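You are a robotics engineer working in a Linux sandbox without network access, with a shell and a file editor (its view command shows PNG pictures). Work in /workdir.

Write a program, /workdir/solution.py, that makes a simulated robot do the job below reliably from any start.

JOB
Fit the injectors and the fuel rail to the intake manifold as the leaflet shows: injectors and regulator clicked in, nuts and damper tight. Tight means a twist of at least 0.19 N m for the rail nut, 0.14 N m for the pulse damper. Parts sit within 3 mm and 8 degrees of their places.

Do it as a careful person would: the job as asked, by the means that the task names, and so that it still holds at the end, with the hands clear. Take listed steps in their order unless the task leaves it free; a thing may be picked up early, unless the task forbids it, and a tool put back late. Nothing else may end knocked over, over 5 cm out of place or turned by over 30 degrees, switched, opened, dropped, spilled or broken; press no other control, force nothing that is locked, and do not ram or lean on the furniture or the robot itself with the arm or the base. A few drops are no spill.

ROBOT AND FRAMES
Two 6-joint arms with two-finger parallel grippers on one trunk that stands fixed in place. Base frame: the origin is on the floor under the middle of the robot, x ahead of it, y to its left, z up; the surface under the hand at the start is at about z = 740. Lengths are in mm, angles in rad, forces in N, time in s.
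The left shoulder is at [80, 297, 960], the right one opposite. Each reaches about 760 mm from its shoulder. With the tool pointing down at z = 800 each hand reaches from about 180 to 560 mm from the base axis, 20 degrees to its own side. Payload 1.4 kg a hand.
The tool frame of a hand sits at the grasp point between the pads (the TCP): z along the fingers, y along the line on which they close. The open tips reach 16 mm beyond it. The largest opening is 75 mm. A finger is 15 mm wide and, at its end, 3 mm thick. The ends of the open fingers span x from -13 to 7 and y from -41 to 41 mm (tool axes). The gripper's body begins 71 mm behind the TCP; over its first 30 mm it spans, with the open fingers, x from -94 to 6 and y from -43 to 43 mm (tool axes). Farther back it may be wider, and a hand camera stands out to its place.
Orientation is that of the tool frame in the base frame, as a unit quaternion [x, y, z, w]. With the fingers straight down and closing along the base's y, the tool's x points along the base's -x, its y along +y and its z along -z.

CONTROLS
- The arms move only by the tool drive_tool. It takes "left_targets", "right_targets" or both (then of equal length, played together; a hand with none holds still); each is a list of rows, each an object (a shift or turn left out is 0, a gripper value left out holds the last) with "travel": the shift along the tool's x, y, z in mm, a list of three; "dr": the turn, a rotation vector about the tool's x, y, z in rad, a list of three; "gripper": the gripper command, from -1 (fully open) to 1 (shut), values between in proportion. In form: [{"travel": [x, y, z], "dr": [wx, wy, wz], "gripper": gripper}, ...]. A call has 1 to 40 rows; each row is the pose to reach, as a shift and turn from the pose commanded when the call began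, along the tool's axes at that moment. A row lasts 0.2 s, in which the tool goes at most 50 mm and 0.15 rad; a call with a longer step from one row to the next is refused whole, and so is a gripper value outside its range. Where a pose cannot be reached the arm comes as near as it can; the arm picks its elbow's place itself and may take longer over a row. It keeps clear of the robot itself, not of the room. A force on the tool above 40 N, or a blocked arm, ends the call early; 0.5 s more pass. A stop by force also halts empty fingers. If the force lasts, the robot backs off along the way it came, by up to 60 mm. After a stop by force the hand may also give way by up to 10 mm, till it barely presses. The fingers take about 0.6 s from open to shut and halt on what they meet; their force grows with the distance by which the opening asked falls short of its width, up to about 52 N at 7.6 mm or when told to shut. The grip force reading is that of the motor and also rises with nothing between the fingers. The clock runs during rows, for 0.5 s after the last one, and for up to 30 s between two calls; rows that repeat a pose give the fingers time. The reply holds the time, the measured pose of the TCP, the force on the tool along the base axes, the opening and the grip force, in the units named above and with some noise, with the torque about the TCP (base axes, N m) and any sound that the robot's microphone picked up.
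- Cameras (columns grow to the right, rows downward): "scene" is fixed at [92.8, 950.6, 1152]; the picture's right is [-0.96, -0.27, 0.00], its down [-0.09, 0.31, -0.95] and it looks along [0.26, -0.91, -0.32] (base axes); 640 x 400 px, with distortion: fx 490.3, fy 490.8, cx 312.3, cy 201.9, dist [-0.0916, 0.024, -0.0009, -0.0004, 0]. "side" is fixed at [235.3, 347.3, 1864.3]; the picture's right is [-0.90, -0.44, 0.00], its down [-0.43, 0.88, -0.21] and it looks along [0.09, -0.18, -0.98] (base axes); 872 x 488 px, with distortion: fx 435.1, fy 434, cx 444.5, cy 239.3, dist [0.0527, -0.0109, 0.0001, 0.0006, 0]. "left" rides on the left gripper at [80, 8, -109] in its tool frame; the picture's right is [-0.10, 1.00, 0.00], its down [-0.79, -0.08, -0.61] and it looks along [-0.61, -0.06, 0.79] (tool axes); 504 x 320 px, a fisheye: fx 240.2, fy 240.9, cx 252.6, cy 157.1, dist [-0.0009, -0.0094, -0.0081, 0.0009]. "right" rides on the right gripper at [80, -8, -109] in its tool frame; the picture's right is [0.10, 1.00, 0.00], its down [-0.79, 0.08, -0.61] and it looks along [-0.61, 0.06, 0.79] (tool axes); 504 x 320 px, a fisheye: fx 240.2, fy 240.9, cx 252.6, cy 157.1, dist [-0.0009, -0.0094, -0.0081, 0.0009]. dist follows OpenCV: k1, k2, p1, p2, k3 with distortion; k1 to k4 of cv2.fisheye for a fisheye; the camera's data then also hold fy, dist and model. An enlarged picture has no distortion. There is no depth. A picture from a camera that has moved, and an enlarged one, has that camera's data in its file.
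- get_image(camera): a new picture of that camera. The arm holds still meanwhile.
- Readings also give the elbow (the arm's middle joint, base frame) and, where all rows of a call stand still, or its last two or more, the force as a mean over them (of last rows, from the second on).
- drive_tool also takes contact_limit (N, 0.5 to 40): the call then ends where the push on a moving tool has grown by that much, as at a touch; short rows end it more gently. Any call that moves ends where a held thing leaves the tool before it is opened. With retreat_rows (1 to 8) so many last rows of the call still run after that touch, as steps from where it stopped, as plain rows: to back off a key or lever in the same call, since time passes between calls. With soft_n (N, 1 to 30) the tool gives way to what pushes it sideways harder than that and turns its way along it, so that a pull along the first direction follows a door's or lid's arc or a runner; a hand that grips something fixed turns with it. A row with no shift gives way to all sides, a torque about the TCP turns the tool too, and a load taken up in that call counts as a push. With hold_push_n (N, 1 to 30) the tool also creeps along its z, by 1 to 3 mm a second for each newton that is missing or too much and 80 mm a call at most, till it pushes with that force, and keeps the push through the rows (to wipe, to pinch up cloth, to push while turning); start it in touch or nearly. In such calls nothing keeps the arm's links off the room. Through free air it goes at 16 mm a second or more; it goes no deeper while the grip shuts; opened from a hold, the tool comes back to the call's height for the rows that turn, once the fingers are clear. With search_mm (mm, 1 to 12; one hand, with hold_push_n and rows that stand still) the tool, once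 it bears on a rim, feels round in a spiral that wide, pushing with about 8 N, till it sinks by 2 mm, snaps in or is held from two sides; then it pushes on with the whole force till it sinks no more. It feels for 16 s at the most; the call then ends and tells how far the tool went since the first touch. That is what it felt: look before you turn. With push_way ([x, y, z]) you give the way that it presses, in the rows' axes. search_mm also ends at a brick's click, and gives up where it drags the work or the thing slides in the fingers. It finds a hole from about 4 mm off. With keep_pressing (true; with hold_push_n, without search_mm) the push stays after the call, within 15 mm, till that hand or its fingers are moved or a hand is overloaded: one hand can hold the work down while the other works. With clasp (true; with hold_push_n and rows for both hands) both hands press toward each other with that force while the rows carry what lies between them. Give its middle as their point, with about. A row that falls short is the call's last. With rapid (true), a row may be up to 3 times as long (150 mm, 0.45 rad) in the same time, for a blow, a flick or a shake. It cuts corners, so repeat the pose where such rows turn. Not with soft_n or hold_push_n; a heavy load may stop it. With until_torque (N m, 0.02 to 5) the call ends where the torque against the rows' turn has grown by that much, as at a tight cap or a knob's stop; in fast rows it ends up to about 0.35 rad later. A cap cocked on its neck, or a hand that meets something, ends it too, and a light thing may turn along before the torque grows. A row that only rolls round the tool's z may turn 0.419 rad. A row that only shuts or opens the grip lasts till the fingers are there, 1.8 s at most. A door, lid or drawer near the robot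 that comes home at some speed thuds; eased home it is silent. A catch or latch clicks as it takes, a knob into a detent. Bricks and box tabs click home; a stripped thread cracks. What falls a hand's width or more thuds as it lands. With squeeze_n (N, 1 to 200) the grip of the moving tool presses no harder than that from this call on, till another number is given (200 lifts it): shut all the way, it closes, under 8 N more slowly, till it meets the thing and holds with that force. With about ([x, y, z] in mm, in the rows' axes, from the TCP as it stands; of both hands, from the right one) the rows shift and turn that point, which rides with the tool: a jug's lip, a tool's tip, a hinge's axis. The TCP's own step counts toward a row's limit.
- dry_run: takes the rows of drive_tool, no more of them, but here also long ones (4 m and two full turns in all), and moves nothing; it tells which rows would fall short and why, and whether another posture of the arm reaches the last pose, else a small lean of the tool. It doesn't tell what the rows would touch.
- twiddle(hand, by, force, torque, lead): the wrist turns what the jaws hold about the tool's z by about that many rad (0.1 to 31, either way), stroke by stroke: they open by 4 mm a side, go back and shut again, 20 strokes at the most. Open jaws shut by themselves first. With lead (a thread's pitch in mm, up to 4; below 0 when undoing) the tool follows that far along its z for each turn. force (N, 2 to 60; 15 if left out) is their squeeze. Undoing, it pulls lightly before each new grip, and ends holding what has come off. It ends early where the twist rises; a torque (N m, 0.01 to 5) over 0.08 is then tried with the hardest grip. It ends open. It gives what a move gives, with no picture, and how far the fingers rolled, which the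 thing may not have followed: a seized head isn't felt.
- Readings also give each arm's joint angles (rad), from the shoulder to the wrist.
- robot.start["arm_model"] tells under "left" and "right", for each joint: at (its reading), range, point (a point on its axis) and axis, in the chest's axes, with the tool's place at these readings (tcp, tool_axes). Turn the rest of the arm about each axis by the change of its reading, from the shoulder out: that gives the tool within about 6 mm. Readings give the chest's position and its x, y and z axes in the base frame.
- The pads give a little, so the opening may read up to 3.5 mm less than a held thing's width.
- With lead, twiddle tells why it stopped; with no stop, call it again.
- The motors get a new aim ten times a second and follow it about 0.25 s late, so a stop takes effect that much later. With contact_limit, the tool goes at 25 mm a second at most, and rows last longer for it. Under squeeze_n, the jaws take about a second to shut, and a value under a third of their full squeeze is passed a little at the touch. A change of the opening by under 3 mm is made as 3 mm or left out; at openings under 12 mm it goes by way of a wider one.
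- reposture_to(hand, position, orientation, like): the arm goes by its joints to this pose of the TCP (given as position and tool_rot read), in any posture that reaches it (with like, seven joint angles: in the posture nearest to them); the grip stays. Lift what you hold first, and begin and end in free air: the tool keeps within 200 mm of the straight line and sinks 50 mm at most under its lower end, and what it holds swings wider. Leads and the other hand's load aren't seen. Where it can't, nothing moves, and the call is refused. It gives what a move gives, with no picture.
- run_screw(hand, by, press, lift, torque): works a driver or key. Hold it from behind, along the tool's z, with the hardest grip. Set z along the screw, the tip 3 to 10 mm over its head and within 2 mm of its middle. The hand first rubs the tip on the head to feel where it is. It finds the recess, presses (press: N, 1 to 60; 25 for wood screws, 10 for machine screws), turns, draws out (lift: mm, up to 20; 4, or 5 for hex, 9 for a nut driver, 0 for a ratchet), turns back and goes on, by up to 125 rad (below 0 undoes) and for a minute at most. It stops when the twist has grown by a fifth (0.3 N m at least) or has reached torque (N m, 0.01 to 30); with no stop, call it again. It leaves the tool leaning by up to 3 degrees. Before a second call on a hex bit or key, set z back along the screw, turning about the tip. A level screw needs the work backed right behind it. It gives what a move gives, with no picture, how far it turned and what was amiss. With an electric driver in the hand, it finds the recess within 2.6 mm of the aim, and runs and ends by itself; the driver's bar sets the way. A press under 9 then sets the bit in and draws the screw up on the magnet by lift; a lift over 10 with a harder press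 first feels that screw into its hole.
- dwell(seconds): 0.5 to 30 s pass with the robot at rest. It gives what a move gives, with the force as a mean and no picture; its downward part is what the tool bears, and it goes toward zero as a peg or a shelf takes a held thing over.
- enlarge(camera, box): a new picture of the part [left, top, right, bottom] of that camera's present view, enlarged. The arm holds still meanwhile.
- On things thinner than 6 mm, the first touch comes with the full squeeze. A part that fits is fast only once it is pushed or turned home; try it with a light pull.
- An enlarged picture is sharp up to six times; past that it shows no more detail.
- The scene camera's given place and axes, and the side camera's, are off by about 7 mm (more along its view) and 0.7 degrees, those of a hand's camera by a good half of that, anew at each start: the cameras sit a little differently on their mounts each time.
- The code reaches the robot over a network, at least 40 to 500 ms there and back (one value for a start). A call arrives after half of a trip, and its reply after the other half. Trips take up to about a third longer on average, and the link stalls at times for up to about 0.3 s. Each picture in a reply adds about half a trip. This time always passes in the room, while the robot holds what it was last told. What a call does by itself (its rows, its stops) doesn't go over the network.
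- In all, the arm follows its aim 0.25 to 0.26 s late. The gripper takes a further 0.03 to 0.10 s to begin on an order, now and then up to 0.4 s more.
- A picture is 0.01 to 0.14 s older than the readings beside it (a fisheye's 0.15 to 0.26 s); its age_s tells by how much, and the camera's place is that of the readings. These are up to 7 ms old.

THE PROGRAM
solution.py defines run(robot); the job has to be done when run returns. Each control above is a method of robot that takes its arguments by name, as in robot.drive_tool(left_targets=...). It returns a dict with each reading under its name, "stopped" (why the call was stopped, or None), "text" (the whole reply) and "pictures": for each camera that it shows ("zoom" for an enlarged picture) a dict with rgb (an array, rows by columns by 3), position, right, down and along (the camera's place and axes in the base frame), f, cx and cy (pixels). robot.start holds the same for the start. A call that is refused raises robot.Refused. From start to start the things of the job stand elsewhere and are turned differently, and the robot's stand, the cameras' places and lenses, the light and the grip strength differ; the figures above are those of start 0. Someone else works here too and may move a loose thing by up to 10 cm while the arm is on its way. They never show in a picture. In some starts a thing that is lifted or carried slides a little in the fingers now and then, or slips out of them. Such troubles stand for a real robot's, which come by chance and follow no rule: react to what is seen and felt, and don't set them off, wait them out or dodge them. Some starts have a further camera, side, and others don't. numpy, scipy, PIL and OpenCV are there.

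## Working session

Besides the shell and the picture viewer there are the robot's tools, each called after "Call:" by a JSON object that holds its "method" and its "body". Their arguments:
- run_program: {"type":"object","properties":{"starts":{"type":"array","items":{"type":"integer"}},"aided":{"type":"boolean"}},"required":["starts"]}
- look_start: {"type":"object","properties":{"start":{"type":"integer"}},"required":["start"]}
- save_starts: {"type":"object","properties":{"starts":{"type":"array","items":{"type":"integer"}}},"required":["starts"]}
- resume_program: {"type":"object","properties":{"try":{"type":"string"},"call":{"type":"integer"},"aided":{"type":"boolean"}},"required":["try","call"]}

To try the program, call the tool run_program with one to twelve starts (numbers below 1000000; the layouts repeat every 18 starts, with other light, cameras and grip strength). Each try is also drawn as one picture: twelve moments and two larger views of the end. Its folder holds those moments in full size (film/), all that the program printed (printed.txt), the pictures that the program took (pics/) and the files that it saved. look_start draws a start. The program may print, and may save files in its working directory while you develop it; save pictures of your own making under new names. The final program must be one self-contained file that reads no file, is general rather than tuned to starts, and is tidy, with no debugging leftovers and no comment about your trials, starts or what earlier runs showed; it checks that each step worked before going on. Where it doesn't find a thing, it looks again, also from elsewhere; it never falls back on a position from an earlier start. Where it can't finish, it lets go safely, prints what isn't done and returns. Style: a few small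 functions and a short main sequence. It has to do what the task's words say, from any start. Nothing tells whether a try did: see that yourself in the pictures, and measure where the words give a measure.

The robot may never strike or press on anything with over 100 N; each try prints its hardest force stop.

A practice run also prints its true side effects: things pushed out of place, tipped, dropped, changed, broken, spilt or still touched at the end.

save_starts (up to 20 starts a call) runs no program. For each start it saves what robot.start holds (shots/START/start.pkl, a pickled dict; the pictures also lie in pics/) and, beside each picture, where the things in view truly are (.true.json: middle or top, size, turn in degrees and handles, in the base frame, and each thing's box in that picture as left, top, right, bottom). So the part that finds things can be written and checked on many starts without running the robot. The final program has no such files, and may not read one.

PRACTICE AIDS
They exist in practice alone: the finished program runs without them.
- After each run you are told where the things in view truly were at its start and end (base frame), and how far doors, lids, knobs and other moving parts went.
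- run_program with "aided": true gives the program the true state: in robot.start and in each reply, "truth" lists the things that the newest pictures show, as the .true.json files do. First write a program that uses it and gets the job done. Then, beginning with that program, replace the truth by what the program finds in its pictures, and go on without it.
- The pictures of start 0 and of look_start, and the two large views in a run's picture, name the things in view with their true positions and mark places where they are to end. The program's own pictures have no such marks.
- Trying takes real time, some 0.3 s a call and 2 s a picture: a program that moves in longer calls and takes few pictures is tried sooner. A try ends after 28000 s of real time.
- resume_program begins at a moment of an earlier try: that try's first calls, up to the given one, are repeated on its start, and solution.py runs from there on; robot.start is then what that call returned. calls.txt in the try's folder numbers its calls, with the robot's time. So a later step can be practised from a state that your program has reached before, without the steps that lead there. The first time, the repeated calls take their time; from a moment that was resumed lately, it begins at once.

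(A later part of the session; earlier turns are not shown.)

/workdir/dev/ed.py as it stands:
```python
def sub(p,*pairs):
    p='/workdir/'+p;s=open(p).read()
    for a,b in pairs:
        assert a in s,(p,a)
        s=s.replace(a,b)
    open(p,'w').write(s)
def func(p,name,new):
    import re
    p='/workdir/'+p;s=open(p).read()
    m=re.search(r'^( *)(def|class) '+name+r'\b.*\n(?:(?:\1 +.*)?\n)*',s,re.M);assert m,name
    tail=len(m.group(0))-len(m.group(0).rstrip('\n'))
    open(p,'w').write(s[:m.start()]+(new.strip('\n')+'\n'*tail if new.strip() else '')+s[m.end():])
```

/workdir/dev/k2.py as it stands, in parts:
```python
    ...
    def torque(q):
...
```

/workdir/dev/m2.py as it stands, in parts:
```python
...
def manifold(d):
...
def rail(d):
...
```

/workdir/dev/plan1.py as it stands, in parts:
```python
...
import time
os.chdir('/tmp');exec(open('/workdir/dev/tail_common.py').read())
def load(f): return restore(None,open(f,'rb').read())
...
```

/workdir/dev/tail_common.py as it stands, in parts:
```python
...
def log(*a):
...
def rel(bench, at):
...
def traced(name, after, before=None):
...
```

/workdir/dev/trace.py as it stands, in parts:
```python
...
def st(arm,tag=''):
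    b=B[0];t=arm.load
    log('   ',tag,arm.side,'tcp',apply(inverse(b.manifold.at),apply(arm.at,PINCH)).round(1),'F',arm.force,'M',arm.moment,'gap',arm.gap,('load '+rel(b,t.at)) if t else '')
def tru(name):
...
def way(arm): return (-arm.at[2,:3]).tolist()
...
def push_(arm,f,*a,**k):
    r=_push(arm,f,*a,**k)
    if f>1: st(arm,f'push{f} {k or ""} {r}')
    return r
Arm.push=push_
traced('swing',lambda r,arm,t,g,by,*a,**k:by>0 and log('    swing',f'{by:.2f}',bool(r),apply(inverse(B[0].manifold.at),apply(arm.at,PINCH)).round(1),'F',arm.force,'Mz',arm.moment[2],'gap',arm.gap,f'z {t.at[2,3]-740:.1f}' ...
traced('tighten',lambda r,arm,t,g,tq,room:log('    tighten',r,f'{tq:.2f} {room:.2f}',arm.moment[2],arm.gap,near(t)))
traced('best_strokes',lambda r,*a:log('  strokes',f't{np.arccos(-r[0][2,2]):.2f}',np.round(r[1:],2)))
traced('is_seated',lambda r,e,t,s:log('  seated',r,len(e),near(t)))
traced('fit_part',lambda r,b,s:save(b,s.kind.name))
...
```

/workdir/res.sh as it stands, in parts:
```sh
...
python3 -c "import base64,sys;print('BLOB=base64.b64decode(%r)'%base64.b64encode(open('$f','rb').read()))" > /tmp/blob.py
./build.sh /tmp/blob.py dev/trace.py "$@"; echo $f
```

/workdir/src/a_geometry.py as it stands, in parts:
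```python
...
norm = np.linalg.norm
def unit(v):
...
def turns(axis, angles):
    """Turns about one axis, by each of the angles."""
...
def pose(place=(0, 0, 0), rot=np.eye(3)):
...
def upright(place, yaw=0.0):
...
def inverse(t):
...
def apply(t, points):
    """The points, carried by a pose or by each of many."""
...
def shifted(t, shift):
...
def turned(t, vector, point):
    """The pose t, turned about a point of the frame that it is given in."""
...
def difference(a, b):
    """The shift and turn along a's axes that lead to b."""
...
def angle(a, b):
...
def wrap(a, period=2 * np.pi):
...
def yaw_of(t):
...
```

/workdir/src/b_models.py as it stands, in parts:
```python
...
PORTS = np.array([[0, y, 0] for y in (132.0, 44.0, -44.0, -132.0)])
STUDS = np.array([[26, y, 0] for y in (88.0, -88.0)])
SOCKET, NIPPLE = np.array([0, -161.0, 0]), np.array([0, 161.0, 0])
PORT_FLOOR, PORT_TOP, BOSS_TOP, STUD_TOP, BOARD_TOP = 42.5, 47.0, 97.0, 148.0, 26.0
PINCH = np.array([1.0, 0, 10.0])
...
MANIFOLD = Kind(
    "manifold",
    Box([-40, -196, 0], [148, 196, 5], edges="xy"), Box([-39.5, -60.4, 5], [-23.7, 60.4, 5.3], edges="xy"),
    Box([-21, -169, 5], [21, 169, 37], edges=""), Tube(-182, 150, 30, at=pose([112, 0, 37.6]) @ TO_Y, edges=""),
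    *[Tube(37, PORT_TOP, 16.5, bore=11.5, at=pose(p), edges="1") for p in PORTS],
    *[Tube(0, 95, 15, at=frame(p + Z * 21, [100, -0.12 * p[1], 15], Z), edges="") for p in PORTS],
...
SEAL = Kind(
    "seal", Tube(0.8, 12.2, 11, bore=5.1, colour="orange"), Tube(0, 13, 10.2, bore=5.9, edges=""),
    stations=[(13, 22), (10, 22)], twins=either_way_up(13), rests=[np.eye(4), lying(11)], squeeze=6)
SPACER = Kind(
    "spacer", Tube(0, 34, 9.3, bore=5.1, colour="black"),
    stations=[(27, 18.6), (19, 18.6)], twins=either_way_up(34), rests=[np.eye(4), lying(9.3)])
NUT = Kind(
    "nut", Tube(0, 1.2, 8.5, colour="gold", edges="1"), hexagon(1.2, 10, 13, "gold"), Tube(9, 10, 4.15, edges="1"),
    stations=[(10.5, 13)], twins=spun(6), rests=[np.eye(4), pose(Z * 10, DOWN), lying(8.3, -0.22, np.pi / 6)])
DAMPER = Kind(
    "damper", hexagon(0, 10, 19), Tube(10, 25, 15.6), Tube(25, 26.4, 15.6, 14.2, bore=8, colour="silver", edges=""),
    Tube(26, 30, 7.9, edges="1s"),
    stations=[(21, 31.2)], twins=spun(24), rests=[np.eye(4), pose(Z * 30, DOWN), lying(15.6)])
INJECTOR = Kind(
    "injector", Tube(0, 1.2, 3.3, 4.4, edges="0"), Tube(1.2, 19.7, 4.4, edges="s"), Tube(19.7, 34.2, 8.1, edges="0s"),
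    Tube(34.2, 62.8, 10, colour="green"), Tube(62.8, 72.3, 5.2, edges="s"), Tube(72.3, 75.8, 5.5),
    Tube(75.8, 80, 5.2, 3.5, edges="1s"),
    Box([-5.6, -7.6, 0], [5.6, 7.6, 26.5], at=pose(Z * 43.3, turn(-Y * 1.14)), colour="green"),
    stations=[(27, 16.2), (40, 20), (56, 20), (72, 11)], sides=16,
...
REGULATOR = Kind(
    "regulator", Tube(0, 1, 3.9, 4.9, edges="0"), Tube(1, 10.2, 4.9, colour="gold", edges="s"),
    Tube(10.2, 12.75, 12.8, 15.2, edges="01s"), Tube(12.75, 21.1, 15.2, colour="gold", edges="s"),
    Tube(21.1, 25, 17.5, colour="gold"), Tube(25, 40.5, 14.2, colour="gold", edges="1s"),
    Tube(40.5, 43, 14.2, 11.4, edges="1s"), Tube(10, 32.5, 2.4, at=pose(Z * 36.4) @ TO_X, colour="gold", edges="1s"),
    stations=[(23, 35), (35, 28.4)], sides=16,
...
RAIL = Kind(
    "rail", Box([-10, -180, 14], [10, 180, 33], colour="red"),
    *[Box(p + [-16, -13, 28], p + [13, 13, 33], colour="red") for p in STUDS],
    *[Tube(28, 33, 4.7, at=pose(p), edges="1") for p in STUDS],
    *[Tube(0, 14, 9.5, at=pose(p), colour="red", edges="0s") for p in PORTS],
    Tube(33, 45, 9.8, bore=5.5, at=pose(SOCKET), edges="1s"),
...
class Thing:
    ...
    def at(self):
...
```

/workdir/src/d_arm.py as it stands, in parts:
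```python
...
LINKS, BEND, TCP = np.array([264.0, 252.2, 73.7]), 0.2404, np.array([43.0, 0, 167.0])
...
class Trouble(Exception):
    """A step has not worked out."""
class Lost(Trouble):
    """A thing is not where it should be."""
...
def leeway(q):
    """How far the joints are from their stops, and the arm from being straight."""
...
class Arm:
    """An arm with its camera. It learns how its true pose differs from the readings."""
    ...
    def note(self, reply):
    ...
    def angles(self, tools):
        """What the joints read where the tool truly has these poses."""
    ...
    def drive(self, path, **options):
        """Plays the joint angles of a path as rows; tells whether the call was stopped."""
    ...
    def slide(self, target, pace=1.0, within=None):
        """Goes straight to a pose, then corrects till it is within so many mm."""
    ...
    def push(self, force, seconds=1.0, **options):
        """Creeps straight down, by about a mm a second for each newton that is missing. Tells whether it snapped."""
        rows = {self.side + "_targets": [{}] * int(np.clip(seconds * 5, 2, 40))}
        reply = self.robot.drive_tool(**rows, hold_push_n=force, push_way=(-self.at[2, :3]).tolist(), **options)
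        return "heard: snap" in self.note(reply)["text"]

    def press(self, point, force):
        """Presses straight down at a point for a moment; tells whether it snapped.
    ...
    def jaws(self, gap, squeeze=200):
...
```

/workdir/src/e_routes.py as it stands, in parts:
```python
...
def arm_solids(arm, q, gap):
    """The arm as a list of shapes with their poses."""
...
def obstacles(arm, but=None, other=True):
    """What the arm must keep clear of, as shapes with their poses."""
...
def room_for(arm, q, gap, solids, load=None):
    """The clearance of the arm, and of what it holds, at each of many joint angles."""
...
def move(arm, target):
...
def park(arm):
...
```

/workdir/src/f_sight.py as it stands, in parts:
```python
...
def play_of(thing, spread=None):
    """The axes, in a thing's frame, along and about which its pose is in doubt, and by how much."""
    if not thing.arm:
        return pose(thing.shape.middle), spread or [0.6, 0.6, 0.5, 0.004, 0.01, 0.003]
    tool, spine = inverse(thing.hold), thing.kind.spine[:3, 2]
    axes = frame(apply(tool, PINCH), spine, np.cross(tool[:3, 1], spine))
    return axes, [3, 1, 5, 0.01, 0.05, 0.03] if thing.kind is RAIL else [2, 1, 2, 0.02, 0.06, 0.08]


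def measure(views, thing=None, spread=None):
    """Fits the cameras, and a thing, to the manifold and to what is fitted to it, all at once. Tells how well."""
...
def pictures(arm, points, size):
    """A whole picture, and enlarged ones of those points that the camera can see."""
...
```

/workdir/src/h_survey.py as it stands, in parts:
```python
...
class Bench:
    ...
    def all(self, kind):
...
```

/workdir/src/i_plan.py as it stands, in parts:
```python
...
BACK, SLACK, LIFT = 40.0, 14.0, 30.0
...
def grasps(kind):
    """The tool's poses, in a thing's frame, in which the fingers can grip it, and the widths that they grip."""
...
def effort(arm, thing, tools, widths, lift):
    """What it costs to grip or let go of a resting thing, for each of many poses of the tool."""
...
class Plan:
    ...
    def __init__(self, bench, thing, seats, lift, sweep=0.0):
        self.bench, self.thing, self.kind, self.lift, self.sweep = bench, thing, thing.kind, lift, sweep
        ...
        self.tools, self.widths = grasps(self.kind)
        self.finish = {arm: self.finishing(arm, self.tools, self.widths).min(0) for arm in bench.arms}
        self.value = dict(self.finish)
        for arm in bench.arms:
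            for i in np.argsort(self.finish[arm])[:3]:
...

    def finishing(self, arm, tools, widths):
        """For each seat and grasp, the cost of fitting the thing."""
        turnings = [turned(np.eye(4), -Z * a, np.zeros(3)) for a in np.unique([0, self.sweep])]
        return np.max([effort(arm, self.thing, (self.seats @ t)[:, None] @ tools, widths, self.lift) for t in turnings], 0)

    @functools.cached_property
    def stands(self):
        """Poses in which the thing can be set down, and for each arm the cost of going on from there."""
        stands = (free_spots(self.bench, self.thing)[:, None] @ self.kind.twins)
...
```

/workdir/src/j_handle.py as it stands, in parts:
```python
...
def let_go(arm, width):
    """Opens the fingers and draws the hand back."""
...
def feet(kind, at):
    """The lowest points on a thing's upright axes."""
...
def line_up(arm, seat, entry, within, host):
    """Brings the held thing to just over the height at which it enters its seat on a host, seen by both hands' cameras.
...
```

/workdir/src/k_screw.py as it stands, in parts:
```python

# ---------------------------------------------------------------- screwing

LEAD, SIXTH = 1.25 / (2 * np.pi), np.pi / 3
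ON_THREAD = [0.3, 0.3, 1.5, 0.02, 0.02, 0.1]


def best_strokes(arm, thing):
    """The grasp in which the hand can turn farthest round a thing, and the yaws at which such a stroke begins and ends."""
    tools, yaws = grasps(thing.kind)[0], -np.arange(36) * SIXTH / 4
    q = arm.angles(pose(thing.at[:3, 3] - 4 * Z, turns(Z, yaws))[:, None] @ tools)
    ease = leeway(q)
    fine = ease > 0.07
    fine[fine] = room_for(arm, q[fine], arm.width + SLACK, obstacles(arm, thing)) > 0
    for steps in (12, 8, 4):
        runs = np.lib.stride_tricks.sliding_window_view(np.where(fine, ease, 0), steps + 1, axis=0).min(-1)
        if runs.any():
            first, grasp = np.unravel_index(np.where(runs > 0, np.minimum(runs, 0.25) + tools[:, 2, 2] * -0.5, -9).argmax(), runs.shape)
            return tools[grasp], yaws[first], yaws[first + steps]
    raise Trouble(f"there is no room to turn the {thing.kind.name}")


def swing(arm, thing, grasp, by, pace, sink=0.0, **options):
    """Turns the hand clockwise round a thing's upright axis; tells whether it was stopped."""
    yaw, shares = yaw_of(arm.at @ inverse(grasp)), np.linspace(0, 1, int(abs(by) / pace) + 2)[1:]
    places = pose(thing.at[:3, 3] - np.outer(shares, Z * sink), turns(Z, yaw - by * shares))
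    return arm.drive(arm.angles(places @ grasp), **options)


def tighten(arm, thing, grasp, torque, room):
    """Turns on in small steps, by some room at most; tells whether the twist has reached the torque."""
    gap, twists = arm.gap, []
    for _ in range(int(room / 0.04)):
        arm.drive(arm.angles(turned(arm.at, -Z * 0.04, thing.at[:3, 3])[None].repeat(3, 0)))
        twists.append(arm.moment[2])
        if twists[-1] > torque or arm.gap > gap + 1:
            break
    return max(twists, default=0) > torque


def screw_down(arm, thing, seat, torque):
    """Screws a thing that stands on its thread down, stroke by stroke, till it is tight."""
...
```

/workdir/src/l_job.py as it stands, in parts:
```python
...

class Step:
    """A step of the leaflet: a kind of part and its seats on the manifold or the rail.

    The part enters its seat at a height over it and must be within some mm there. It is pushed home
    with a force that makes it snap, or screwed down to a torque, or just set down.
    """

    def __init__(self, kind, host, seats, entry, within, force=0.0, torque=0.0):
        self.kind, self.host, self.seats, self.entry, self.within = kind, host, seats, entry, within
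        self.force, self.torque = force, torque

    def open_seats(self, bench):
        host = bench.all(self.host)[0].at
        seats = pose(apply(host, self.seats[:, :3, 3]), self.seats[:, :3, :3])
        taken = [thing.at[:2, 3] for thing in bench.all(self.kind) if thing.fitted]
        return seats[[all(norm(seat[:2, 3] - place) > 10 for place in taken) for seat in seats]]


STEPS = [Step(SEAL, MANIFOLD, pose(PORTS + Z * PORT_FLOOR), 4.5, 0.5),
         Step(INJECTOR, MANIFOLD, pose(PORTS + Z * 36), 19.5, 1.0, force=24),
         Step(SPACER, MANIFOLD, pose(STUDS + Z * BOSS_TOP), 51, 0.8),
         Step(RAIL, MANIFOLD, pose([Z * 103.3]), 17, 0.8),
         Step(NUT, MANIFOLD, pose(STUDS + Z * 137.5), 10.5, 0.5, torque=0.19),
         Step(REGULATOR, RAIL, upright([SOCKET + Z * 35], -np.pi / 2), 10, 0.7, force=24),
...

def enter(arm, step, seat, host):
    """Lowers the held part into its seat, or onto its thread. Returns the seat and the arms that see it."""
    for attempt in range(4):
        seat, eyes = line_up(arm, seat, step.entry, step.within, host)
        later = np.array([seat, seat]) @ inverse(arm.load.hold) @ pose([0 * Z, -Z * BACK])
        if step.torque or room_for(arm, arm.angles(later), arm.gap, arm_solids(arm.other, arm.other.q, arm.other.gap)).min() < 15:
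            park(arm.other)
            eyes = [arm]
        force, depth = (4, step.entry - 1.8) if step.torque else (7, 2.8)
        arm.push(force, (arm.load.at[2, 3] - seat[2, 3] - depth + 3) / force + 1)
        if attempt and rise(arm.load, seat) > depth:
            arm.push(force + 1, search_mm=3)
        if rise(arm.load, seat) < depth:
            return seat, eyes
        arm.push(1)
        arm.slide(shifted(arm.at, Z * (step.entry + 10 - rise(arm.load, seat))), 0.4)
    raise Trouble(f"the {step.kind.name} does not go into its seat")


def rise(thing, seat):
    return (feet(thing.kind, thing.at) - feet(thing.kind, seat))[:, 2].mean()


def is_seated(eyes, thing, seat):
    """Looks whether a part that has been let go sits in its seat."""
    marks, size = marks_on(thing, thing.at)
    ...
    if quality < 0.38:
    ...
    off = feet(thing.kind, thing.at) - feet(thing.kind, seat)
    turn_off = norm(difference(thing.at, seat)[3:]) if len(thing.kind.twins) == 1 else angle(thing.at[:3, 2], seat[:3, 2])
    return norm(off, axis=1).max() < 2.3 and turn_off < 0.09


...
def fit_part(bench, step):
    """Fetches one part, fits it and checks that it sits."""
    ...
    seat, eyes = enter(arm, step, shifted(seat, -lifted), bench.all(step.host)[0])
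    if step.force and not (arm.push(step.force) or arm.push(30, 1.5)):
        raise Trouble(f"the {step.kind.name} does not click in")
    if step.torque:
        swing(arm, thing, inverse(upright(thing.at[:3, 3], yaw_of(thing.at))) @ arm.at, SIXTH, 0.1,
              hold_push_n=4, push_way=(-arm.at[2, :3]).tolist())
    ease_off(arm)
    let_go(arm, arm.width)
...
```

```bash
cd /workdir; cut -c1-230 runs/027_start0/log.txt; ls runs/027_start0/ov runs/027_start0/st
```

```text
[1325   318]     push5  False left tcp [   2.  -160.5  177.7] F [-1.   4.6  5.7] M [0.17 0.06 0.05] gap 26.5 load [   1.3 -161.1  143.4] z[0.02 0.01 1.  ] x[ 0.01 -1.    0.01]
[1331   322]   measure 0.53 0.4s l[1.3 0.8 2.2] r[ 0.5 -0.1  0.3] hold[-0.7 -0.1  0.1 -0.2  0.6 -1.3] [   1.6 -160.6  146.6] z[0.02 0.01 1.  ] x[-0.   -1.    0.01]
[1331   323]     true [426.0, -167.0, 910.0] -89.0 1
[1331   323]      left tcp [   2.3 -160.3  180.8] F [-1.4  4.1  6.1] M [0.2  0.12 0.02] gap 26.5 load [   1.6 -160.6  146.6] z[0.02 0.01 1.  ] x[-0.   -1.    0.01]
[1332   326] press 8 False
[1332   326]      left tcp [   4.2 -159.4  175.2] F [-1.5  2.5 -1.3] M [-0.04 -0.02 -0.02] gap 26.5 load [   3.5 -159.4  141. ] z[0.02 0.   1.  ] x[ 0. -1.  0.]
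[1338   330]   measure 0.57 0.4s l[-1.  -0.7 -1.6] r[-0.2  0.2  0.1] hold[-0.9 -0.1 -0.  -0.2  1.4 -0.5] [   1.  -159.5  140. ] z[ 0.03 -0.02  1.  ] x[-0.01 -1.   -0.02]
[1338   330]     true [425.0, -167.0, 903.0] -89.0 0
[1338   330]      left tcp [   2.  -160.4  174.3] F [-1.2  1.7 -0.8] M [ 0.01  0.   -0.04] gap 26.5 load [   1.  -159.5  140. ] z[ 0.03 -0.02  1.  ] x[-0.01 -1.   -0.02]
[1339   331]     push3  False left tcp [   2.8 -160.3  172.6] F [-2.3  3.1  2.1] M [ 0.03  0.06 -0.02] gap 26.5 load [   1.8 -159.6  138.4] z[ 0.03 -0.02  1.  ] x[-0.01 -1.   -0.02]
[1340   334] press 14 False
[1340   334]      left tcp [   2.7 -160.4  172.6] F [2.5 1.  4.4] M [0.19 0.1  0.01] gap 26.5 load [   1.8 -159.9  138.3] z[ 0.02 -0.01  1.  ] x[-0.01 -1.   -0.01]
[1346   339]   measure 0.58 0.4s l[0.7 0.7 1.3] r[-0.   0.1  0.1] hold[-0.3 -0.   0.   0.1  0.5  0.6] [   1.1 -159.6  139.9] z[ 0.03 -0.02  1.  ] x[-0.01 -1.   -0.02]
[1346   339]     true [426.0, -167.0, 903.0] -89.0 0
[1346   339]      left tcp [   2.2 -160.4  174.1] F [0.8 1.2 3.3] M [ 0.12  0.15 -0.04] gap 26.5 load [   1.1 -159.6  139.9] z[ 0.03 -0.02  1.  ] x[-0.01 -1.   -0.02]
[1347   340]     push3  False left tcp [   3.5 -160.   173. ] F [-3.8  6.1  4.2] M [0.14 0.1  0.02] gap 26.5 load [   2.4 -159.2  138.8] z[ 0.03 -0.02  1.  ] x[-0.01 -1.   -0.02]
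[1348   343]    !! drive_tool None {} ['heard: snap']
[1348   343] press 20 True
[1348   343]      left tcp [   3.5 -159.6  172.7] F [0.9 1.4 5. ] M [ 0.16  0.06 -0.04] gap 26.5 load [   2.3 -158.8  138.5] z[ 0.03 -0.02  1.  ] x[-0.01 -1.   -0.02]
[1354   348]   measure 0.58 0.4s l[-0.  -0.6 -0.2] r[ 0.2 -0.1 -0.2] hold[-0.2 -0.   0.   0.   0.  -5.1] [   0.8 -159.2  138.7] z[ 0.03 -0.02  1.  ] x[-0.1  -0.99 -0.02]
[1354   348]     true [425.0, -167.0, 902.0] -89.0 0
[1354   348]      left tcp [   2.1 -160.2  172.9] F [0.2 2.  4.4] M [0.16 0.02 0.04] gap 26.5 load [   0.8 -159.2  138.7] z[ 0.03 -0.02  1.  ] x[-0.1  -0.99 -0.02]
[1364   354]   measure 0.58 0.4s l[-1.2  0.2 -0.2] r[-0.  -0.1  0.3] [   1.4 -159.1  138.6] z[ 0.03 -0.03  1.  ] x[-0.1  -0.99 -0.02]
[1364   354] true [425.0, -167.0, 902.0] -89.0 0
runs/027_start0/ov:
1331_m1.jpg
1331_m3.jpg
1338_m1.jpg
1338_m3.jpg
1346_m1.jpg
1346_m3.jpg
1354_m1.jpg
1354_m3.jpg
1364_m1.jpg
1364_m3.jpg

runs/027_start0/st:
1364_end.pkl
1364_regulator.pkl
```

```bash
cd /workdir; python3 - <<'E'
import cv2,numpy as np
ims=[cv2.imread(f'runs/027_start0/ov/{n}.jpg') for n in ('1346_m3','1354_m3','1364_m3')]
cv2.imwrite('/tmp/m.png',np.hstack([cv2.resize(i[150:400,90:340],None,fx=2,fy=2,interpolation=cv2.INTER_CUBIC) for i in ims]))
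E
```

```text
(no output)
```

View /tmp/m.png

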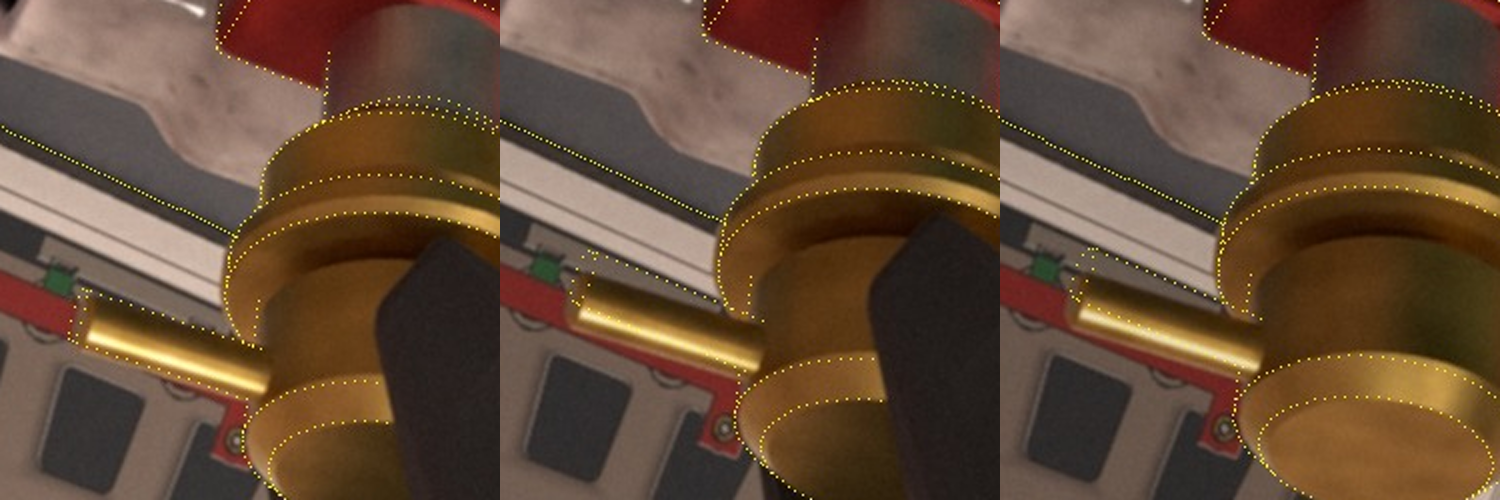

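```bash
cd /workdir; awk -F'[][ ]+' '$2<=1179' runs/022_start0/log.txt | grep -v 'look\|hold \|gripped' | cut -c1-175 | sed 's/F \[[^]]*\]//' | head -64
```

```text
[ 831    41] grip right nut h11 t0.15 [ -47.2 -262.4   26.3] z[-0.01 -0.01  1.  ] x[-0.67 -0.74 -0.01]
[ 855    56]   measure 0.66 0.3s r[-0.6  0.3  0.9] l[0.3 0.2 0.8] hold[ 0.4 -0.4  0.4 -0.1 -0.7  0.2] [ 23.5 -88.2 160.5] z[-0.    0.01  1.  ] x[ 0.5  -0.87  0.01]
[ 866    63]   measure 0.66 0.3s r[-0.   0.2 -0.3] l[-0.2  0.1 -0.3] hold[ 0.2  0.1 -0.1  0.  -1.4 -0.6] [ 25.4 -88.9 150.1] z[-0.01  0.02  1.  ] x[ 0.5  -0.87  0.03]
[ 877    70]   measure 0.65 0.3s r[-0.3  0.3  0.9] l[-0.5 -0.1 -0.3] hold[ 0.2 -0.3  0.7  0.9  1.9 -0.8] [ 25.7 -88.2 153.3] z[-0.   -0.04  1.  ] x[ 0.49 -0.87 -0.03]
[ 879    75]     push4  False right tcp [ 27.3 -86.9 154.7]  M [-0.11  0.06  0.  ] gap 11.9 load [ 26.7 -87.8 144.7] z[-0.   -0.04  1.  ] x[ 0.49 -0.87 -0.03]
[ 880    77]     swing 1.05 False [ 28.2 -88.4 154.3]  Mz 0.08 gap 11.9 z 144.3 true [451.0, -88.0, 890.0] -88.0 0
[ 884    79]   strokes t0.15 [-4.19 -7.33]
[ 888    82]   measure 0.63 0.2s r[-0.1 -1.   1.5] [ 26.7 -88.1 145.7] z[-0.02 -0.02  1.  ] x[-0.5  -0.87 -0.03]
[ 891    89]     swing 3.14 False [ 25.9 -88.4 155.4]  Mz 0.06 gap 11.9 z 145.7 true [451.0, -88.0, 890.0] 91.0 0
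[ 896    97]     swing 3.15 False [ 25.2 -87.3 155.5]  Mz 0.03 gap 11.9 z 145.1 true [451.0, -88.0, 889.0] -90.0 0
[ 901   104]     swing 3.14 False [ 25.8 -87.7 154.4]  Mz 0.08 gap 11.9 z 144.4 true [451.0, -88.0, 888.0] 91.0 0
[ 906   108]   measure 0.59 0.2s r[ 1.3 -0.6 -1.6] [ 26.6 -88.  141.1] z[ 0.02 -0.02  1.  ] x[ 0.51 -0.86 -0.02]
[ 909   113]     swing 3.15 False [ 25.8 -89.5 151.6]  Mz 0.04 gap 11.9 z 141.1 true [451.0, -88.0, 888.0] -89.0 0
[ 914   120]     swing 3.16 False [ 24.8 -88.4 150. ]  Mz 0.02 gap 11.9 z 140.4 true [451.0, -88.0, 887.0] 91.0 0
[ 919   125]     swing 3.15 False [ 25.3 -88.8 149.4]  Mz 0.04 gap 11.9 z 139.8 true [451.0, -88.0, 886.0] -89.0 0
[ 924   128]   measure 0.59 0.2s r[ 0.2  0.2 -0.5] [ 26.6 -88.1 138.5] z[ 0.01 -0.02  1.  ] x[ 0.49 -0.87 -0.03]
[ 927   135]     swing 3.15 False [ 25.3 -89.4 148.2]  Mz 0.0 gap 11.9 z 138.5 true [451.0, -88.0, 886.0] 91.0 0
[ 932   143]     swing 3.15 False [ 25.2 -88.7 148.6]  Mz 0.06 gap 11.9 z 137.9 true [451.0, -88.0, 885.0] -89.0 0
[ 937   155]     swing 3.15 False [ 24.8 -88.5 147.7]  Mz 0.07 gap 11.9 z 137.5 true [451.0, -88.0, 885.0] 91.0 0
[ 942   158]   measure 0.59 0.2s r[-0.2  0.1 -0.1] [ 26.5 -88.2 137.2] z[ 0.02 -0.03  1.  ] x[ 0.51 -0.86 -0.04]
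[ 945   167]     swing 3.15 False [ 25.3 -89.  147.8]  Mz 0.06 gap 11.9 z 137.5 true [451.0, -88.0, 884.0] -89.0 0
[ 950   181]     swing 3.15 False [ 24.6 -88.8 146.6]  Mz 0.03 gap 11.9 z 137.5 true [451.0, -88.0, 883.0] 91.0 0
[ 955   192]    !! drive_tool stopped in row 25 (right hand): the torque grew by the amount asked; the commanded pose is now the measured one {} ['stopped in row 25 (right han
[ 955   192]     swing 3.15 True [ 25.6 -89.3 148. ]  Mz -0.02 gap 11.9 z 137.5 true [451.0, -88.0, 883.0] -33.0 0
[ 963   202]     tighten True 0.29 0.80 0.31 11.9 true [451.0, -88.0, 883.0] -47.0 0
[ 968   204]   measure 0.69 0.2s r[-1.2 -0.4  1.1] [ 25.4 -87.7 137.4] z[-0.04  0.    1.  ] x[ 0.26 -0.97  0.01]
[ 968   204]   seated True 1 true [451.0, -88.0, 883.0] -47.0 0
[ 968   205] grip right nut h10 t0.60 [ -58.1 -311.4   26.4] z[-0.01  0.    1.  ] x[-0.98  0.21 -0.01]
[ 991   222]   measure 0.61 0.4s r[ 0.  -3.3 -0.4] l[-0.5  0.2  0.7] hold[ 0.6 -0.6  0.   0.1 -0.8 -0.9] [ 25.2  81.7 156.8] z[-0.01  0.02  1.  ] x[ 0.69 -0.72  0.02]
[1002   229]   measure 0.61 0.4s r[ 0.7 -0.1  0.1] l[-0.1 -0.3  0.7] hold[ 0.3 -0.4  0.1 -0.9 -0.8  0.5] [ 24.8  87.  153.7] z[0.03 0.03 1.  ] x[ 0.72 -0.7  -0.  ]
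[1013   236]   measure 0.57 0.4s r[-0.6  0.6  1. ] l[-0.1 -0.2  0.6] hold[-0.6  0.8 -0.2  1.3  0.8  0.2] [ 26.1  90.8 154.6] z[ 0.   -0.04  1.  ] x[ 0.72 -0.7  -0.03]
[1024   244]   measure 0.58 0.4s r[-0.5  0.1  1.1] l[-2.2  0.8  1.4] hold[ 0.1 -0.1 -0.2 -2.2 -1.4 -0.9] [ 25.1  87.3 150.9] z[0.02 0.05 1.  ] x[ 0.7  -0.71  0.02]
[1035   251]   measure 0.60 0.4s r[1.2 0.2 0.5] l[ 0.7 -0.2  0.9] hold[ 0.2 -0.3  0.1  0.2  0.2  0.2] [ 27.2  87.8 150.8] z[0. 0. 1.] x[ 0.71 -0.71 -0.  ]
[1043   256]   measure 0.57 0.4s r[-0.6  0.2 -0.5] l[-0.9  0.6 -0.3] hold[ 0.3 -0.1 -0.1 -0.8 -1.2 -1. ] [ 24.7  87.5 149.2] z[0.   0.03 1.  ] x[ 0.69 -0.72  0.02]
[1052   262]   measure 0.62 0.4s r[-0.5  1.4 -0.4] l[ 1.4 -0.9 -0.6] hold[ 0.2 -0.3  0.1 -0.1  0.   0.4] [ 25.7  89.  150.7] z[-0.01 -0.01  1.  ] x[ 0.71 -0.7   0.  ]
[1054   267]     push4  False right tcp [ 25.5  88.5 154.7]  M [-0.11 -0.02 -0.02] gap 14.9 load [ 25.3  88.2 145. ] z[-0.   -0.01  1.  ] x[ 0.71 -0.7  -0.  
[1055   269]     swing 1.05 False [ 27.1  86.9 155. ]  Mz 0.06 gap 13.8 z 145.3 true [451.0, 88.0, 890.0] -12.0 0
[1059   273]   strokes t0.90 [-4.45 -6.54]
[1063   275]   measure 0.61 0.2s r[-0.   0.5  0.2] [ 25.8  87.1 145.2] z[ 0.02 -0.03  1.  ] x[-0.19 -0.98 -0.03]
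[1066   279]     swing 1.58 False [ 25.6  85.8 156. ]  Mz 0.05 gap 11.9 z 145.2 true [451.0, 88.0, 890.0] -105.0 0
[1071   285]     swing 2.10 False [ 24.4  86.  154.2]  Mz 0.0 gap 11.9 z 144.9 true [451.0, 88.0, 889.0] 135.0 0
[1076   290]     swing 2.11 False [ 24.3  87.5 153.1]  Mz 0.07 gap 15.1 z 144.5 true [451.0, 88.0, 889.0] 15.0 0
[1081   294]     swing 2.10 False [ 23.6  87.6 151.2]  Mz 0.05 gap 15.4 z 144.1 true [451.0, 88.0, 889.0] -104.0 0
[1086   299]     swing 2.10 False [ 25.5  86.1 153. ]  Mz 0.05 gap 11.9 z 143.7 true [451.0, 88.0, 888.0] 134.0 0
[1091   302]   measure 0.61 0.2s r[ 1.  -1.  -0.4] [ 26.4  87.9 143.1] z[-0.09  0.03  1.  ] x[ 0.96 -0.27  0.09]
[1094   306]     swing 2.10 False [ 23.2  87.2 151.3]  Mz 0.06 gap 15.1 z 143.1 true [451.0, 88.0, 888.0] 16.0 0
[1099   313]     swing 2.11 False [ 24.8  86.8 151.8]  Mz 0.03 gap 11.9 z 142.7 true [451.0, 88.0, 887.0] -106.0 0
[1104   318]     swing 2.10 False [ 24.8  85.9 150.7]  Mz 0.0 gap 15.1 z 142.3 true [451.0, 88.0, 887.0] 134.0 0
[1109   323]     swing 2.10 False [ 23.6  87.  150. ]  Mz 0.09 gap 15.1 z 141.9 true [451.0, 88.0, 887.0] 16.0 0
[1114   326]   measure 0.63 0.2s r[-0.  -0.2 -0.7] [ 26.5  88.  140.7] z[-0.04  0.05  1.  ] x[ 0.96 -0.26  0.05]
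[1117   330]     swing 2.11 False [ 25.4  86.4 149.8]  Mz 0.04 gap 11.9 z 140.7 true [451.0, 88.0, 886.0] -106.0 0
[1122   336]     swing 2.10 False [ 25.6  86.9 149.7]  Mz 0.07 gap 11.9 z 140.3 true [451.0, 88.0, 886.0] 134.0 0
[1127   341]     swing 2.10 False [ 23.9  87.6 148. ]  Mz 0.09 gap 15.1 z 139.9 true [451.0, 88.0, 885.0] 15.0 0
[1132   351]     swing 2.10 False [ 25.9  86.8 149.8]  Mz 0.08 gap 11.9 z 139.4 true [451.0, 88.0, 885.0] -106.0 0
[1137   354]   measure 0.63 0.2s r[ 0.   0.2 -0.2] [ 26.5  88.  138.7] z[-0.04  0.03  1.  ] x[ 0.96 -0.28  0.05]
[1140   363]     swing 2.10 False [ 23.9  87.6 146.3]  Mz 0.04 gap 15.1 z 138.7 true [451.0, 88.0, 884.0] 133.0 0
[1145   374]     swing 2.11 False [ 24.4  87.2 146.6]  Mz 0.05 gap 15.1 z 138.3 true [451.0, 88.0, 884.0] 16.0 0
[1150   384]     swing 2.10 False [ 25.4  86.8 146.5]  Mz -0.01 gap 14.6 z 137.8 true [451.0, 88.0, 884.0] -104.0 0
[1155   392]     swing 2.10 False [ 24.4  87.9 145.3]  Mz 0.04 gap 15.4 z 137.5 true [451.0, 88.0, 883.0] 135.0 0
[1160   396]   measure 0.63 0.2s r[ 0.8  0.  -0.8] [ 26.6  87.9 136.5] z[-0.02  0.06  1.  ] x[ 0.96 -0.26  0.04]
[1163   402]    !! drive_tool stopped in row 19 (right hand): the torque grew by the amount asked; the commanded pose is now the measured one {} ['stopped in row 19 (right han
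[1163   402]     swing 2.11 True [ 25.6  86.9 147.2]  Mz -0.04 gap 11.9 z 137.5 true [451.0, 88.0, 883.0] 43.0 0
[1174   413]     tighten True 0.30 0.60 0.35 12.2 true [451.0, 88.0, 883.0] 22.0 0
[1179   416]   measure 0.60 0.2s r[-1.2  0.6  0.2] [ 26.6  88.  136.3] z[-0.02 -0.01  1.  ] x[-0.38  0.93 -0.  ]
```

```bash
cd /workdir; python3 - <<'E'
import sys;sys.path.insert(0,'dev')
from ed import *
sub('src/f_sight.py',('[2, 1, 2, 0.02, 0.06, 0.08]','[2, 1, 2, 0.02, 0.06, 0.04]'))
func('src/i_plan.py','finishing','''
    def finishing(self, arm, tools, widths):
        """For each seat and grasp, the cost of fitting the thing. A soft wrist pushes best from straight over it."""
        costs = [effort(arm, self.thing, (self.seats @ upright(0 * Z, -a))[:, None] @ tools, widths, self.lift)
                 for a in np.unique([0, self.sweep])]
        wrists = apply(self.seats[:, None] @ tools, [-TCP - 35 * Z])[..., 0, :] - self.seats[:, None, :3, 3]
        return np.max(costs, 0) + (np.arccos(unit(wrists)[..., 2]) / 0.4) ** 2
''')
open('src/k_screw.py','w').write('''

# ---------------------------------------------------------------- screwing

LEAD, SIXTH = 1.25 / (2 * np.pi), np.pi / 3
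ON_THREAD = [0.3, 0.3, 0.5, 0.02, 0.02, 0.1]


def best_strokes(arm, thing):
    """How well the arm can turn a thing on its thread, in which grasp, and the yaws at which a stroke begins and ends."""
    tools, yaws = grasps(thing.kind)[0], -np.arange(36) * SIXTH / 4
    leans = np.arccos(-tools[:, 2, 2])
    tools = shifted(tools, np.outer(6 * np.sin(leans) + 5.5 * np.cos(leans) - 5.5, Z))
    q = arm.angles(pose(thing.at[:3, 3] - 6 * Z, turns(Z, yaws))[:, None] @ tools)
    ease, best = leeway(q), (-np.inf,)
    ease[ease > 0.07] *= room_for(arm, q[ease > 0.07], arm.gap, obstacles(arm, thing, False)) > -4
    for steps in (12, 8, 4):
        runs = np.lib.stride_tricks.sliding_window_view(ease, steps + 1, axis=0).min(-1)
        merit = np.where(runs > 0.07, np.minimum(runs, 0.25) - leans ** 2 + 0.05 * steps, -np.inf)
        first, grasp = np.unravel_index(merit.argmax(), merit.shape)
        best = max(best, (merit.max(), tools[grasp], yaws[first], yaws[first + steps]), key=lambda way: way[0])
    return best


def swing(arm, thing, grasp, by, pace, sink=0.0, **options):
    """Turns the hand clockwise round a thing's upright axis; tells whether it was stopped."""
    yaw, shares = yaw_of(arm.at @ inverse(grasp)), np.linspace(0, 1, int(abs(by) / pace) + 2)[1:]
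    places = pose(thing.at[:3, 3] - np.outer(shares, Z * sink), turns(Z, yaw - by * shares))
    return arm.drive(arm.angles(places @ grasp), **options)


def tighten(arm, thing, torque, room):
    """Turns on in small steps, by some room at most; tells whether the twist has reached the torque."""
    gap = arm.gap
    for _ in range(int(room / 0.04)):
        arm.drive(arm.angles(turned(arm.at, -Z * 0.04, thing.at[:3, 3])[None].repeat(3, 0)))
        if arm.moment[2] > torque or arm.gap > gap + 1:
            break
    return arm.moment[2] > torque


def screw_down(bench, thing, seat, torque):
    """Screws a thing that has caught its thread down, stroke by stroke, till it is tight. Returns the arm."""
    (merit, *stroke), arm = max(((best_strokes(arm, thing), arm) for arm in bench.arms), key=lambda way: way[0][0])
    if merit == -np.inf:
        raise Trouble(f"there is no room to turn the {thing.kind.name}")
    (grasp, first, last), width = stroke, thing.kind.stations[0][1]
    idle, unseen_turn = [0.05], np.inf
    park(arm.other)
    for count in range(60):
        start = first - (first - yaw_of(thing.at) + 0.1) % SIXTH + 0.1 if thing.kind is NUT else first
        arm.jaws(width + SLACK)
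        if count:
            swing(arm, thing, grasp, 2 - wrap(start - yaw_of(arm.at @ inverse(grasp)) - 2) - 4, 0.25, rapid=True)
        else:
            move(arm, upright(thing.at[:3, 3], start) @ grasp @ pose(-Z * 20))
        if unseen_turn > 12:
            unseen_turn, height = 0, thing.at[2, 3]
            if measure(pictures(arm, [thing.middle], 70), thing, ON_THREAD) < 0.38:
                raise Lost(thing)
            thing.rest = upright([*seat[:2, 3], height], start)
        arm.slide(upright(thing.at[:3, 3], start) @ grasp, 0.5)
        arm.jaws(0)
        pace = 0.09 if thing.at[2, 3] - seat[2, 3] < 1.2 else 0.14
        stopped = swing(arm, thing, grasp, start - last, pace, 0.8, until_torque=0.6 * torque)
        left = wrap(yaw_of(arm.at @ inverse(grasp)) - last - 2) + 2
        tight = stopped and tighten(arm, thing, np.median(idle) + torque + 0.06, min(left + 0.1, 0.8))
        gone, unseen_turn = start - last - left, unseen_turn + start - last - left
        thing.rest = upright([*seat[:2, 3], max(thing.at[2, 3] - LEAD * gone, seat[2, 3])], yaw_of(arm.at @ inverse(grasp)))
        if tight:
            let_go(arm, width)
            return arm
        idle += [] if stopped else [arm.moment[2]]
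    raise Trouble(f"the {thing.kind.name} does not come tight")
''')
sub('src/k_screw.py',("2 - wrap(start - yaw_of(arm.at @ inverse(grasp)) - 2) - 4","-2 - wrap(start - yaw_of(arm.at @ inverse(grasp)) - 2)"))
func('src/l_job.py','Step','''
class Step:
    """A step of the leaflet: a kind of part and its seats on the manifold or the rail.

    The part enters its seat at a height over it, must be within some mm there and goes in under a push.
    Then it may have to be pressed till it clicks, or be screwed down to a torque.
    """

    def __init__(self, kind, host, seats, entry, within, push=0.0, clicks=False, torque=0.0):
        self.kind, self.host, self.seats, self.entry, self.within = kind, host, seats, entry, within
        self.push, self.clicks, self.torque = push, clicks, torque

    def open_seats(self, bench):
        host = bench.all(self.host)[0].at
        seats = pose(apply(host, self.seats[:, :3, 3]), self.seats[:, :3, :3])
        taken = [thing.at[:2, 3] for thing in bench.all(self.kind) if thing.fitted]
        return seats[[all(norm(seat[:2, 3] - place) > 10 for place in taken) for seat in seats]]
''')
s=open('src/l_job.py').read();a=s.index('STEPS =');b=s.index('def enter')
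open('src/l_job.py','w').write(s[:a]+'''STEPS = [Step(SEAL, MANIFOLD, pose(PORTS + Z * PORT_FLOOR), 4.5, 0.6, 4),
         Step(INJECTOR, MANIFOLD, pose(PORTS + Z * 36), 19.5, 1.0, 6, clicks=True),
         Step(SPACER, MANIFOLD, pose(STUDS + Z * BOSS_TOP), 51, 0.8, 4),
         Step(RAIL, MANIFOLD, pose([Z * 103.3]), 17, 0.8, 6),
         Step(NUT, MANIFOLD, pose(STUDS + Z * 137.8), 10.2, 0.6, torque=0.19),
         Step(REGULATOR, RAIL, upright([SOCKET + Z * 35.3], -np.pi / 2), 9.7, 0.7, 9, clicks=True),
         Step(DAMPER, RAIL, pose([NIPPLE + Z * 37.5]), 9.5, 0.6, torque=0.14)]


'''+s[b:])
func('src/l_job.py','enter','''
def enter(arm, step, seat, host):
    """Lowers the held part into its seat, or onto its thread. Returns the seat and the arms that see it."""
    thing, depth = arm.load, step.entry - 1.8 if step.torque else 2.5
    for attempt in range(4):
        seat, eyes = line_up(arm, seat, step.entry, step.within, host)
        later = np.array([seat, seat]) @ inverse(thing.hold) @ pose([0 * Z, -Z * BACK])
        if step.torque or room_for(arm, arm.angles(later), arm.gap, arm_solids(arm.other, arm.other.q, arm.other.gap)).min() < 15:
            park(arm.other)
            eyes = [arm]
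        arm.push(4, (rise(thing, seat) - depth + 3) / 4 + 1)
        for _ in range(3 if step.push else 0):
            before = rise(thing, seat)
            arm.press(feet(thing.kind, thing.at).mean(0), step.push)
            arm.push(3, max(rise(thing, seat), 3) / 3)
            if not depth < rise(thing, seat) < before - 1.5:
                break
        if attempt and rise(thing, seat) > depth:
            arm.push(5, search_mm=3)
        if rise(thing, seat) < depth:
            return seat, eyes
        arm.push(1)
        arm.slide(shifted(arm.at, Z * (step.entry + 10 - rise(thing, seat))), 0.4)
    raise Trouble(f"the {step.kind.name} does not go into its seat")
''')
sub('src/l_job.py',('''    if step.force and not (arm.push(step.force) or arm.push(30, 1.5)):
''','''    if step.clicks and not any(arm.press(thing.at[:3, 3], force) for force in (23, 30, 33)):
'''),('''    if step.torque:
        screw_down(arm, thing, seat, step.torque)
        let_go(arm, arm.width)
''','''    if step.torque:
        thing.rest = upright(seat[:3, 3] + Z * (step.entry - 2.8), yaw_of(thing.at))
        eyes = [screw_down(bench, thing, seat, step.torque)]
'''),('''    turn_off = norm(difference(thing.at, seat)[3:]) if len(thing.kind.twins) == 1 else angle(thing.at[:3, 2], seat[:3, 2])
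    return norm(off, axis=1).max() < 2.3 and turn_off < 0.09''','''    return norm(off, axis=1).max() < 2.6 and angle(thing.at[:3, 2], seat[:3, 2]) < 0.1'''))
sub('src/d_arm.py',('''about a mm a second for each newton that is missing. Tells whether it snapped."""''','''about a mm a second for each newton that is missing."""'''),
('''        reply = self.robot.drive_tool(**rows, hold_push_n=force, push_way=(-self.at[2, :3]).tolist(), **options)
        return "heard: snap" in self.note(reply)["text"]''','''        self.note(self.robot.drive_tool(**rows, hold_push_n=force, push_way=(-self.at[2, :3]).tolist(), **options))'''))
sub('dev/trace.py',("traced('tighten',lambda r,arm,t,g,tq,room:","traced('tighten',lambda r,arm,t,tq,room:"),
("traced('best_strokes',lambda r,*a:log('  strokes',f't{np.arccos(-r[0][2,2]):.2f}',np.round(r[1:],2)))","traced('best_strokes',lambda r,arm,*a:log('  strokes',arm.side,f'{r[0]:.2f}',len(r)>1 and (f't{np.arccos(-r[1][2,2]):.2f}',np.round(r[2:],2))))"),
("Arm.push=push_","""Arm.push=push_
_press=Arm.press
def press_(arm,p,f):
    r=_press(arm,p,f);st(arm,f'press{f} {r}');return r
Arm.press=press_"""),
("""    log('   ',tag,arm.side,'tcp',apply(inverse(b.manifold.at),apply(arm.at,PINCH)).round(1),'F',arm.force,'M',arm.moment,'gap',arm.gap,('load '+rel(b,t.at)) if t else '')""",
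"""    log('   ',tag,arm.side[0],'F',arm.force,'gap',arm.gap,('load '+rel(b,t.at)) if t else apply(inverse(b.manifold.at),apply(arm.at,PINCH)).round(1))"""),
("""f'push{f} {k or ""} {r}'""","""f'push{f} {k or ""}'"""),
("""'F',arm.force,'Mz',arm.moment[2],'gap'""","""'Mz',arm.moment[2],'gap'"""))
E
cat > dev/e6.py <<'E'
def body(b):
    for s in STEPS:
        while len(s.open_seats(b)): fit_part(b,s)
E
./res.sh 'runs/027_start0/st/1364_reg*' dev/e6.py
```

```text
1958 solution.py
runs/027_start0/st/1364_regulator.pkl
```

Call:
{"method": "resume_program", "body": {"try": "runs/027_start0", "call": 1364, "aided": true}}

```text
start 0: the program ran to its end; ended at 2049 s after 6 calls; force stops 0; side effects: none; picture: runs/028_start0/film.png
truly, at the start (base frame, mm): injector seal middle [427.0, 391.0, 772.0], turned -90.0 degrees; injector seal middle [452.0, 359.0, 772.0], turned -90.0 degrees; injector seal middle [428.0, 327.0, 772.0], turned -90.0 degrees; injector seal middle [452.0, 295.0, 772.0], turned -90.0 degrees; rail spacer middle [319.0, -248.0, 783.0], turned -103.0 degrees; rail spacer middle [308.0, -297.0, 783.0], turned -103.0 degrees; fuel rail middle [314.0, 38.0, 777.0], turned -90.0 degrees; fuel injector middle [364.0, 306.0, 749.0], turned -13.0 degrees; fuel injector middle [533.0, 253.0, 749.0], turned -42.0 degrees; fuel injector middle [297.0, 401.0, 749.0], turned -86.0 degrees; fuel injector middle [378.0, 73.0, 753.0], turned -173.0 degrees; rail nut middle [377.0, -261.0, 771.0], turned -103.0 degrees; rail nut middle [366.0, -310.0, 771.0], turned -103.0 degrees; pressure regulator middle [573.0, -301.0, 758.0], turned 25.0 degrees; pulse damper middle [328.0, -346.0, 781.0], turned -103.0 degrees; yellow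 nut driver middle [441.0, -365.0, 808.0], turned -103.0 degrees
truly, at the end (base frame, mm): injector seal middle [425.0, -44.0, 789.0], turned -62.0 degrees; injector seal middle [425.0, 44.0, 789.0], turned -134.0 degrees; injector seal middle [425.0, -132.0, 789.0], turned -124.0 degrees; injector seal middle [425.0, 132.0, 789.0], turned 47.0 degrees; rail spacer middle [452.0, -89.0, 855.0], turned -56.0 degrees; fuel rail middle [440.0, 0.0, 867.0], turned -90.0 degrees; fuel injector middle [416.0, -44.0, 816.0], turned -89.0 degrees; fuel injector middle [416.0, 44.0, 816.0], turned -92.0 degrees; fuel injector middle [416.0, -132.0, 816.0], turned -90.0 degrees; fuel injector middle [416.0, 132.0, 816.0], turned -90.0 degrees; rail nut middle [451.0, -88.0, 883.0], turned -47.0 degrees; rail nut middle [451.0, 88.0, 883.0], turned 22.0 degrees; pressure regulator middle [425.0, -167.0, 902.0], turned -89.0 degrees; pulse damper middle [328.0, -346.0, 781.0], turned -103.0 degrees; fittings board middle [382.0, -309.0, 753.0], turned -103.0 degrees; yellow nut driver middle [441.0, -365.0, 808.0], turned -103.0 degrees
urn r
  File "solution.py", line 1527, in grip
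    look(arm, thing, doubt)
    ~~~~^^^^^^^^^^^^^^^^^^^
  File "solution.py", line 1896, in g
    r = f(*a, **k); after(r, *a, **k); return r
  File "solution.py", line 1519, in look
    raise Lost(thing)
<run_path>.Lost: the damper is not where it was
```

```bash
cd /workdir; cut -c1-190 runs/028_start0/log.txt
```

```text
[1366    31] grip right damper h21 t0.75 [ -99.  -345.8   28.6] z[ 0.01 -0.    1.  ] x[-1.    0.    0.01]
[1370    33] Traceback (most recent call last):
  File "solution.py", line 1930, in run
    try: body(bench)
         ~~~~^^^^^^^
  File "solution.py", line 1958, in body
    while len(s.open_seats(b)): fit_part(b,s)
                                ~~~~~~~~^^^^^
  File "solution.py", line 1896, in g
    r = f(*a, **k); after(r, *a, **k); return r
  File "solution.py", line 1808, in fit_part
    arm, seat = fetch(bench, loose, shifted(step.open_seats(bench), lifted), step.entry - lifted[2], SIXTH * bool(step.torque))
                ~~~~~^^^^^^^^^^^^^^^^^^^^^^^^^^^^^^^^^^^^^^^^^^^^^^^^^^^^^^^^^^^^^^^^^^^^^^^^^^^^^^^^^^^^^^^^^^^^^^^^^^^^^^^^^^
  File "solution.py", line 1634, in fetch
    pick_up(arm, thing, grasp, width)
    ~~~~~~~^^^^^^^^^^^^^^^^^^^^^^^^^^
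  File "solution.py", line 1564, in pick_up
    grip(arm, thing, grasp, width)
    ~~~~^^^^^^^^^^^^^^^^^^^^^^^^^^
  File "solution.py", line 1896, in g
    r = f(*a, **k); after(r, *a, **k); return r
  File "solution.py", line 1527, in grip
    look(arm, thing, doubt)
    ~~~~^^^^^^^^^^^^^^^^^^^
  File "solution.py", line 1896, in g
    r = f(*a, **k); after(r, *a, **k); return r
  File "solution.py", line 1519, in look
    raise Lost(thing)
<run_path>.Lost: the damper is not where it was
```

```bash
cd /workdir; python3 - <<'E'
import sys;sys.path.insert(0,'dev')
from ed import *
sub('dev/tail_common.py',("        r = f(*a, **k); after(r, *a, **k); return r","""        try: r = f(*a, **k)
        except Trouble as e:
            if name == 'look': after(None, *a, **k)
            raise
        after(r, *a, **k); return r"""))
E
ls runs/028_start0/pics; python3 mont.py /tmp/m.png 2 1.2 runs/028_start0/pics/*zoom*.png runs/027_start0/ov/1331_m1.jpg
```

```text
1439_zoom.json
1439_zoom.png
1445_zoom.json
1445_zoom.png
```

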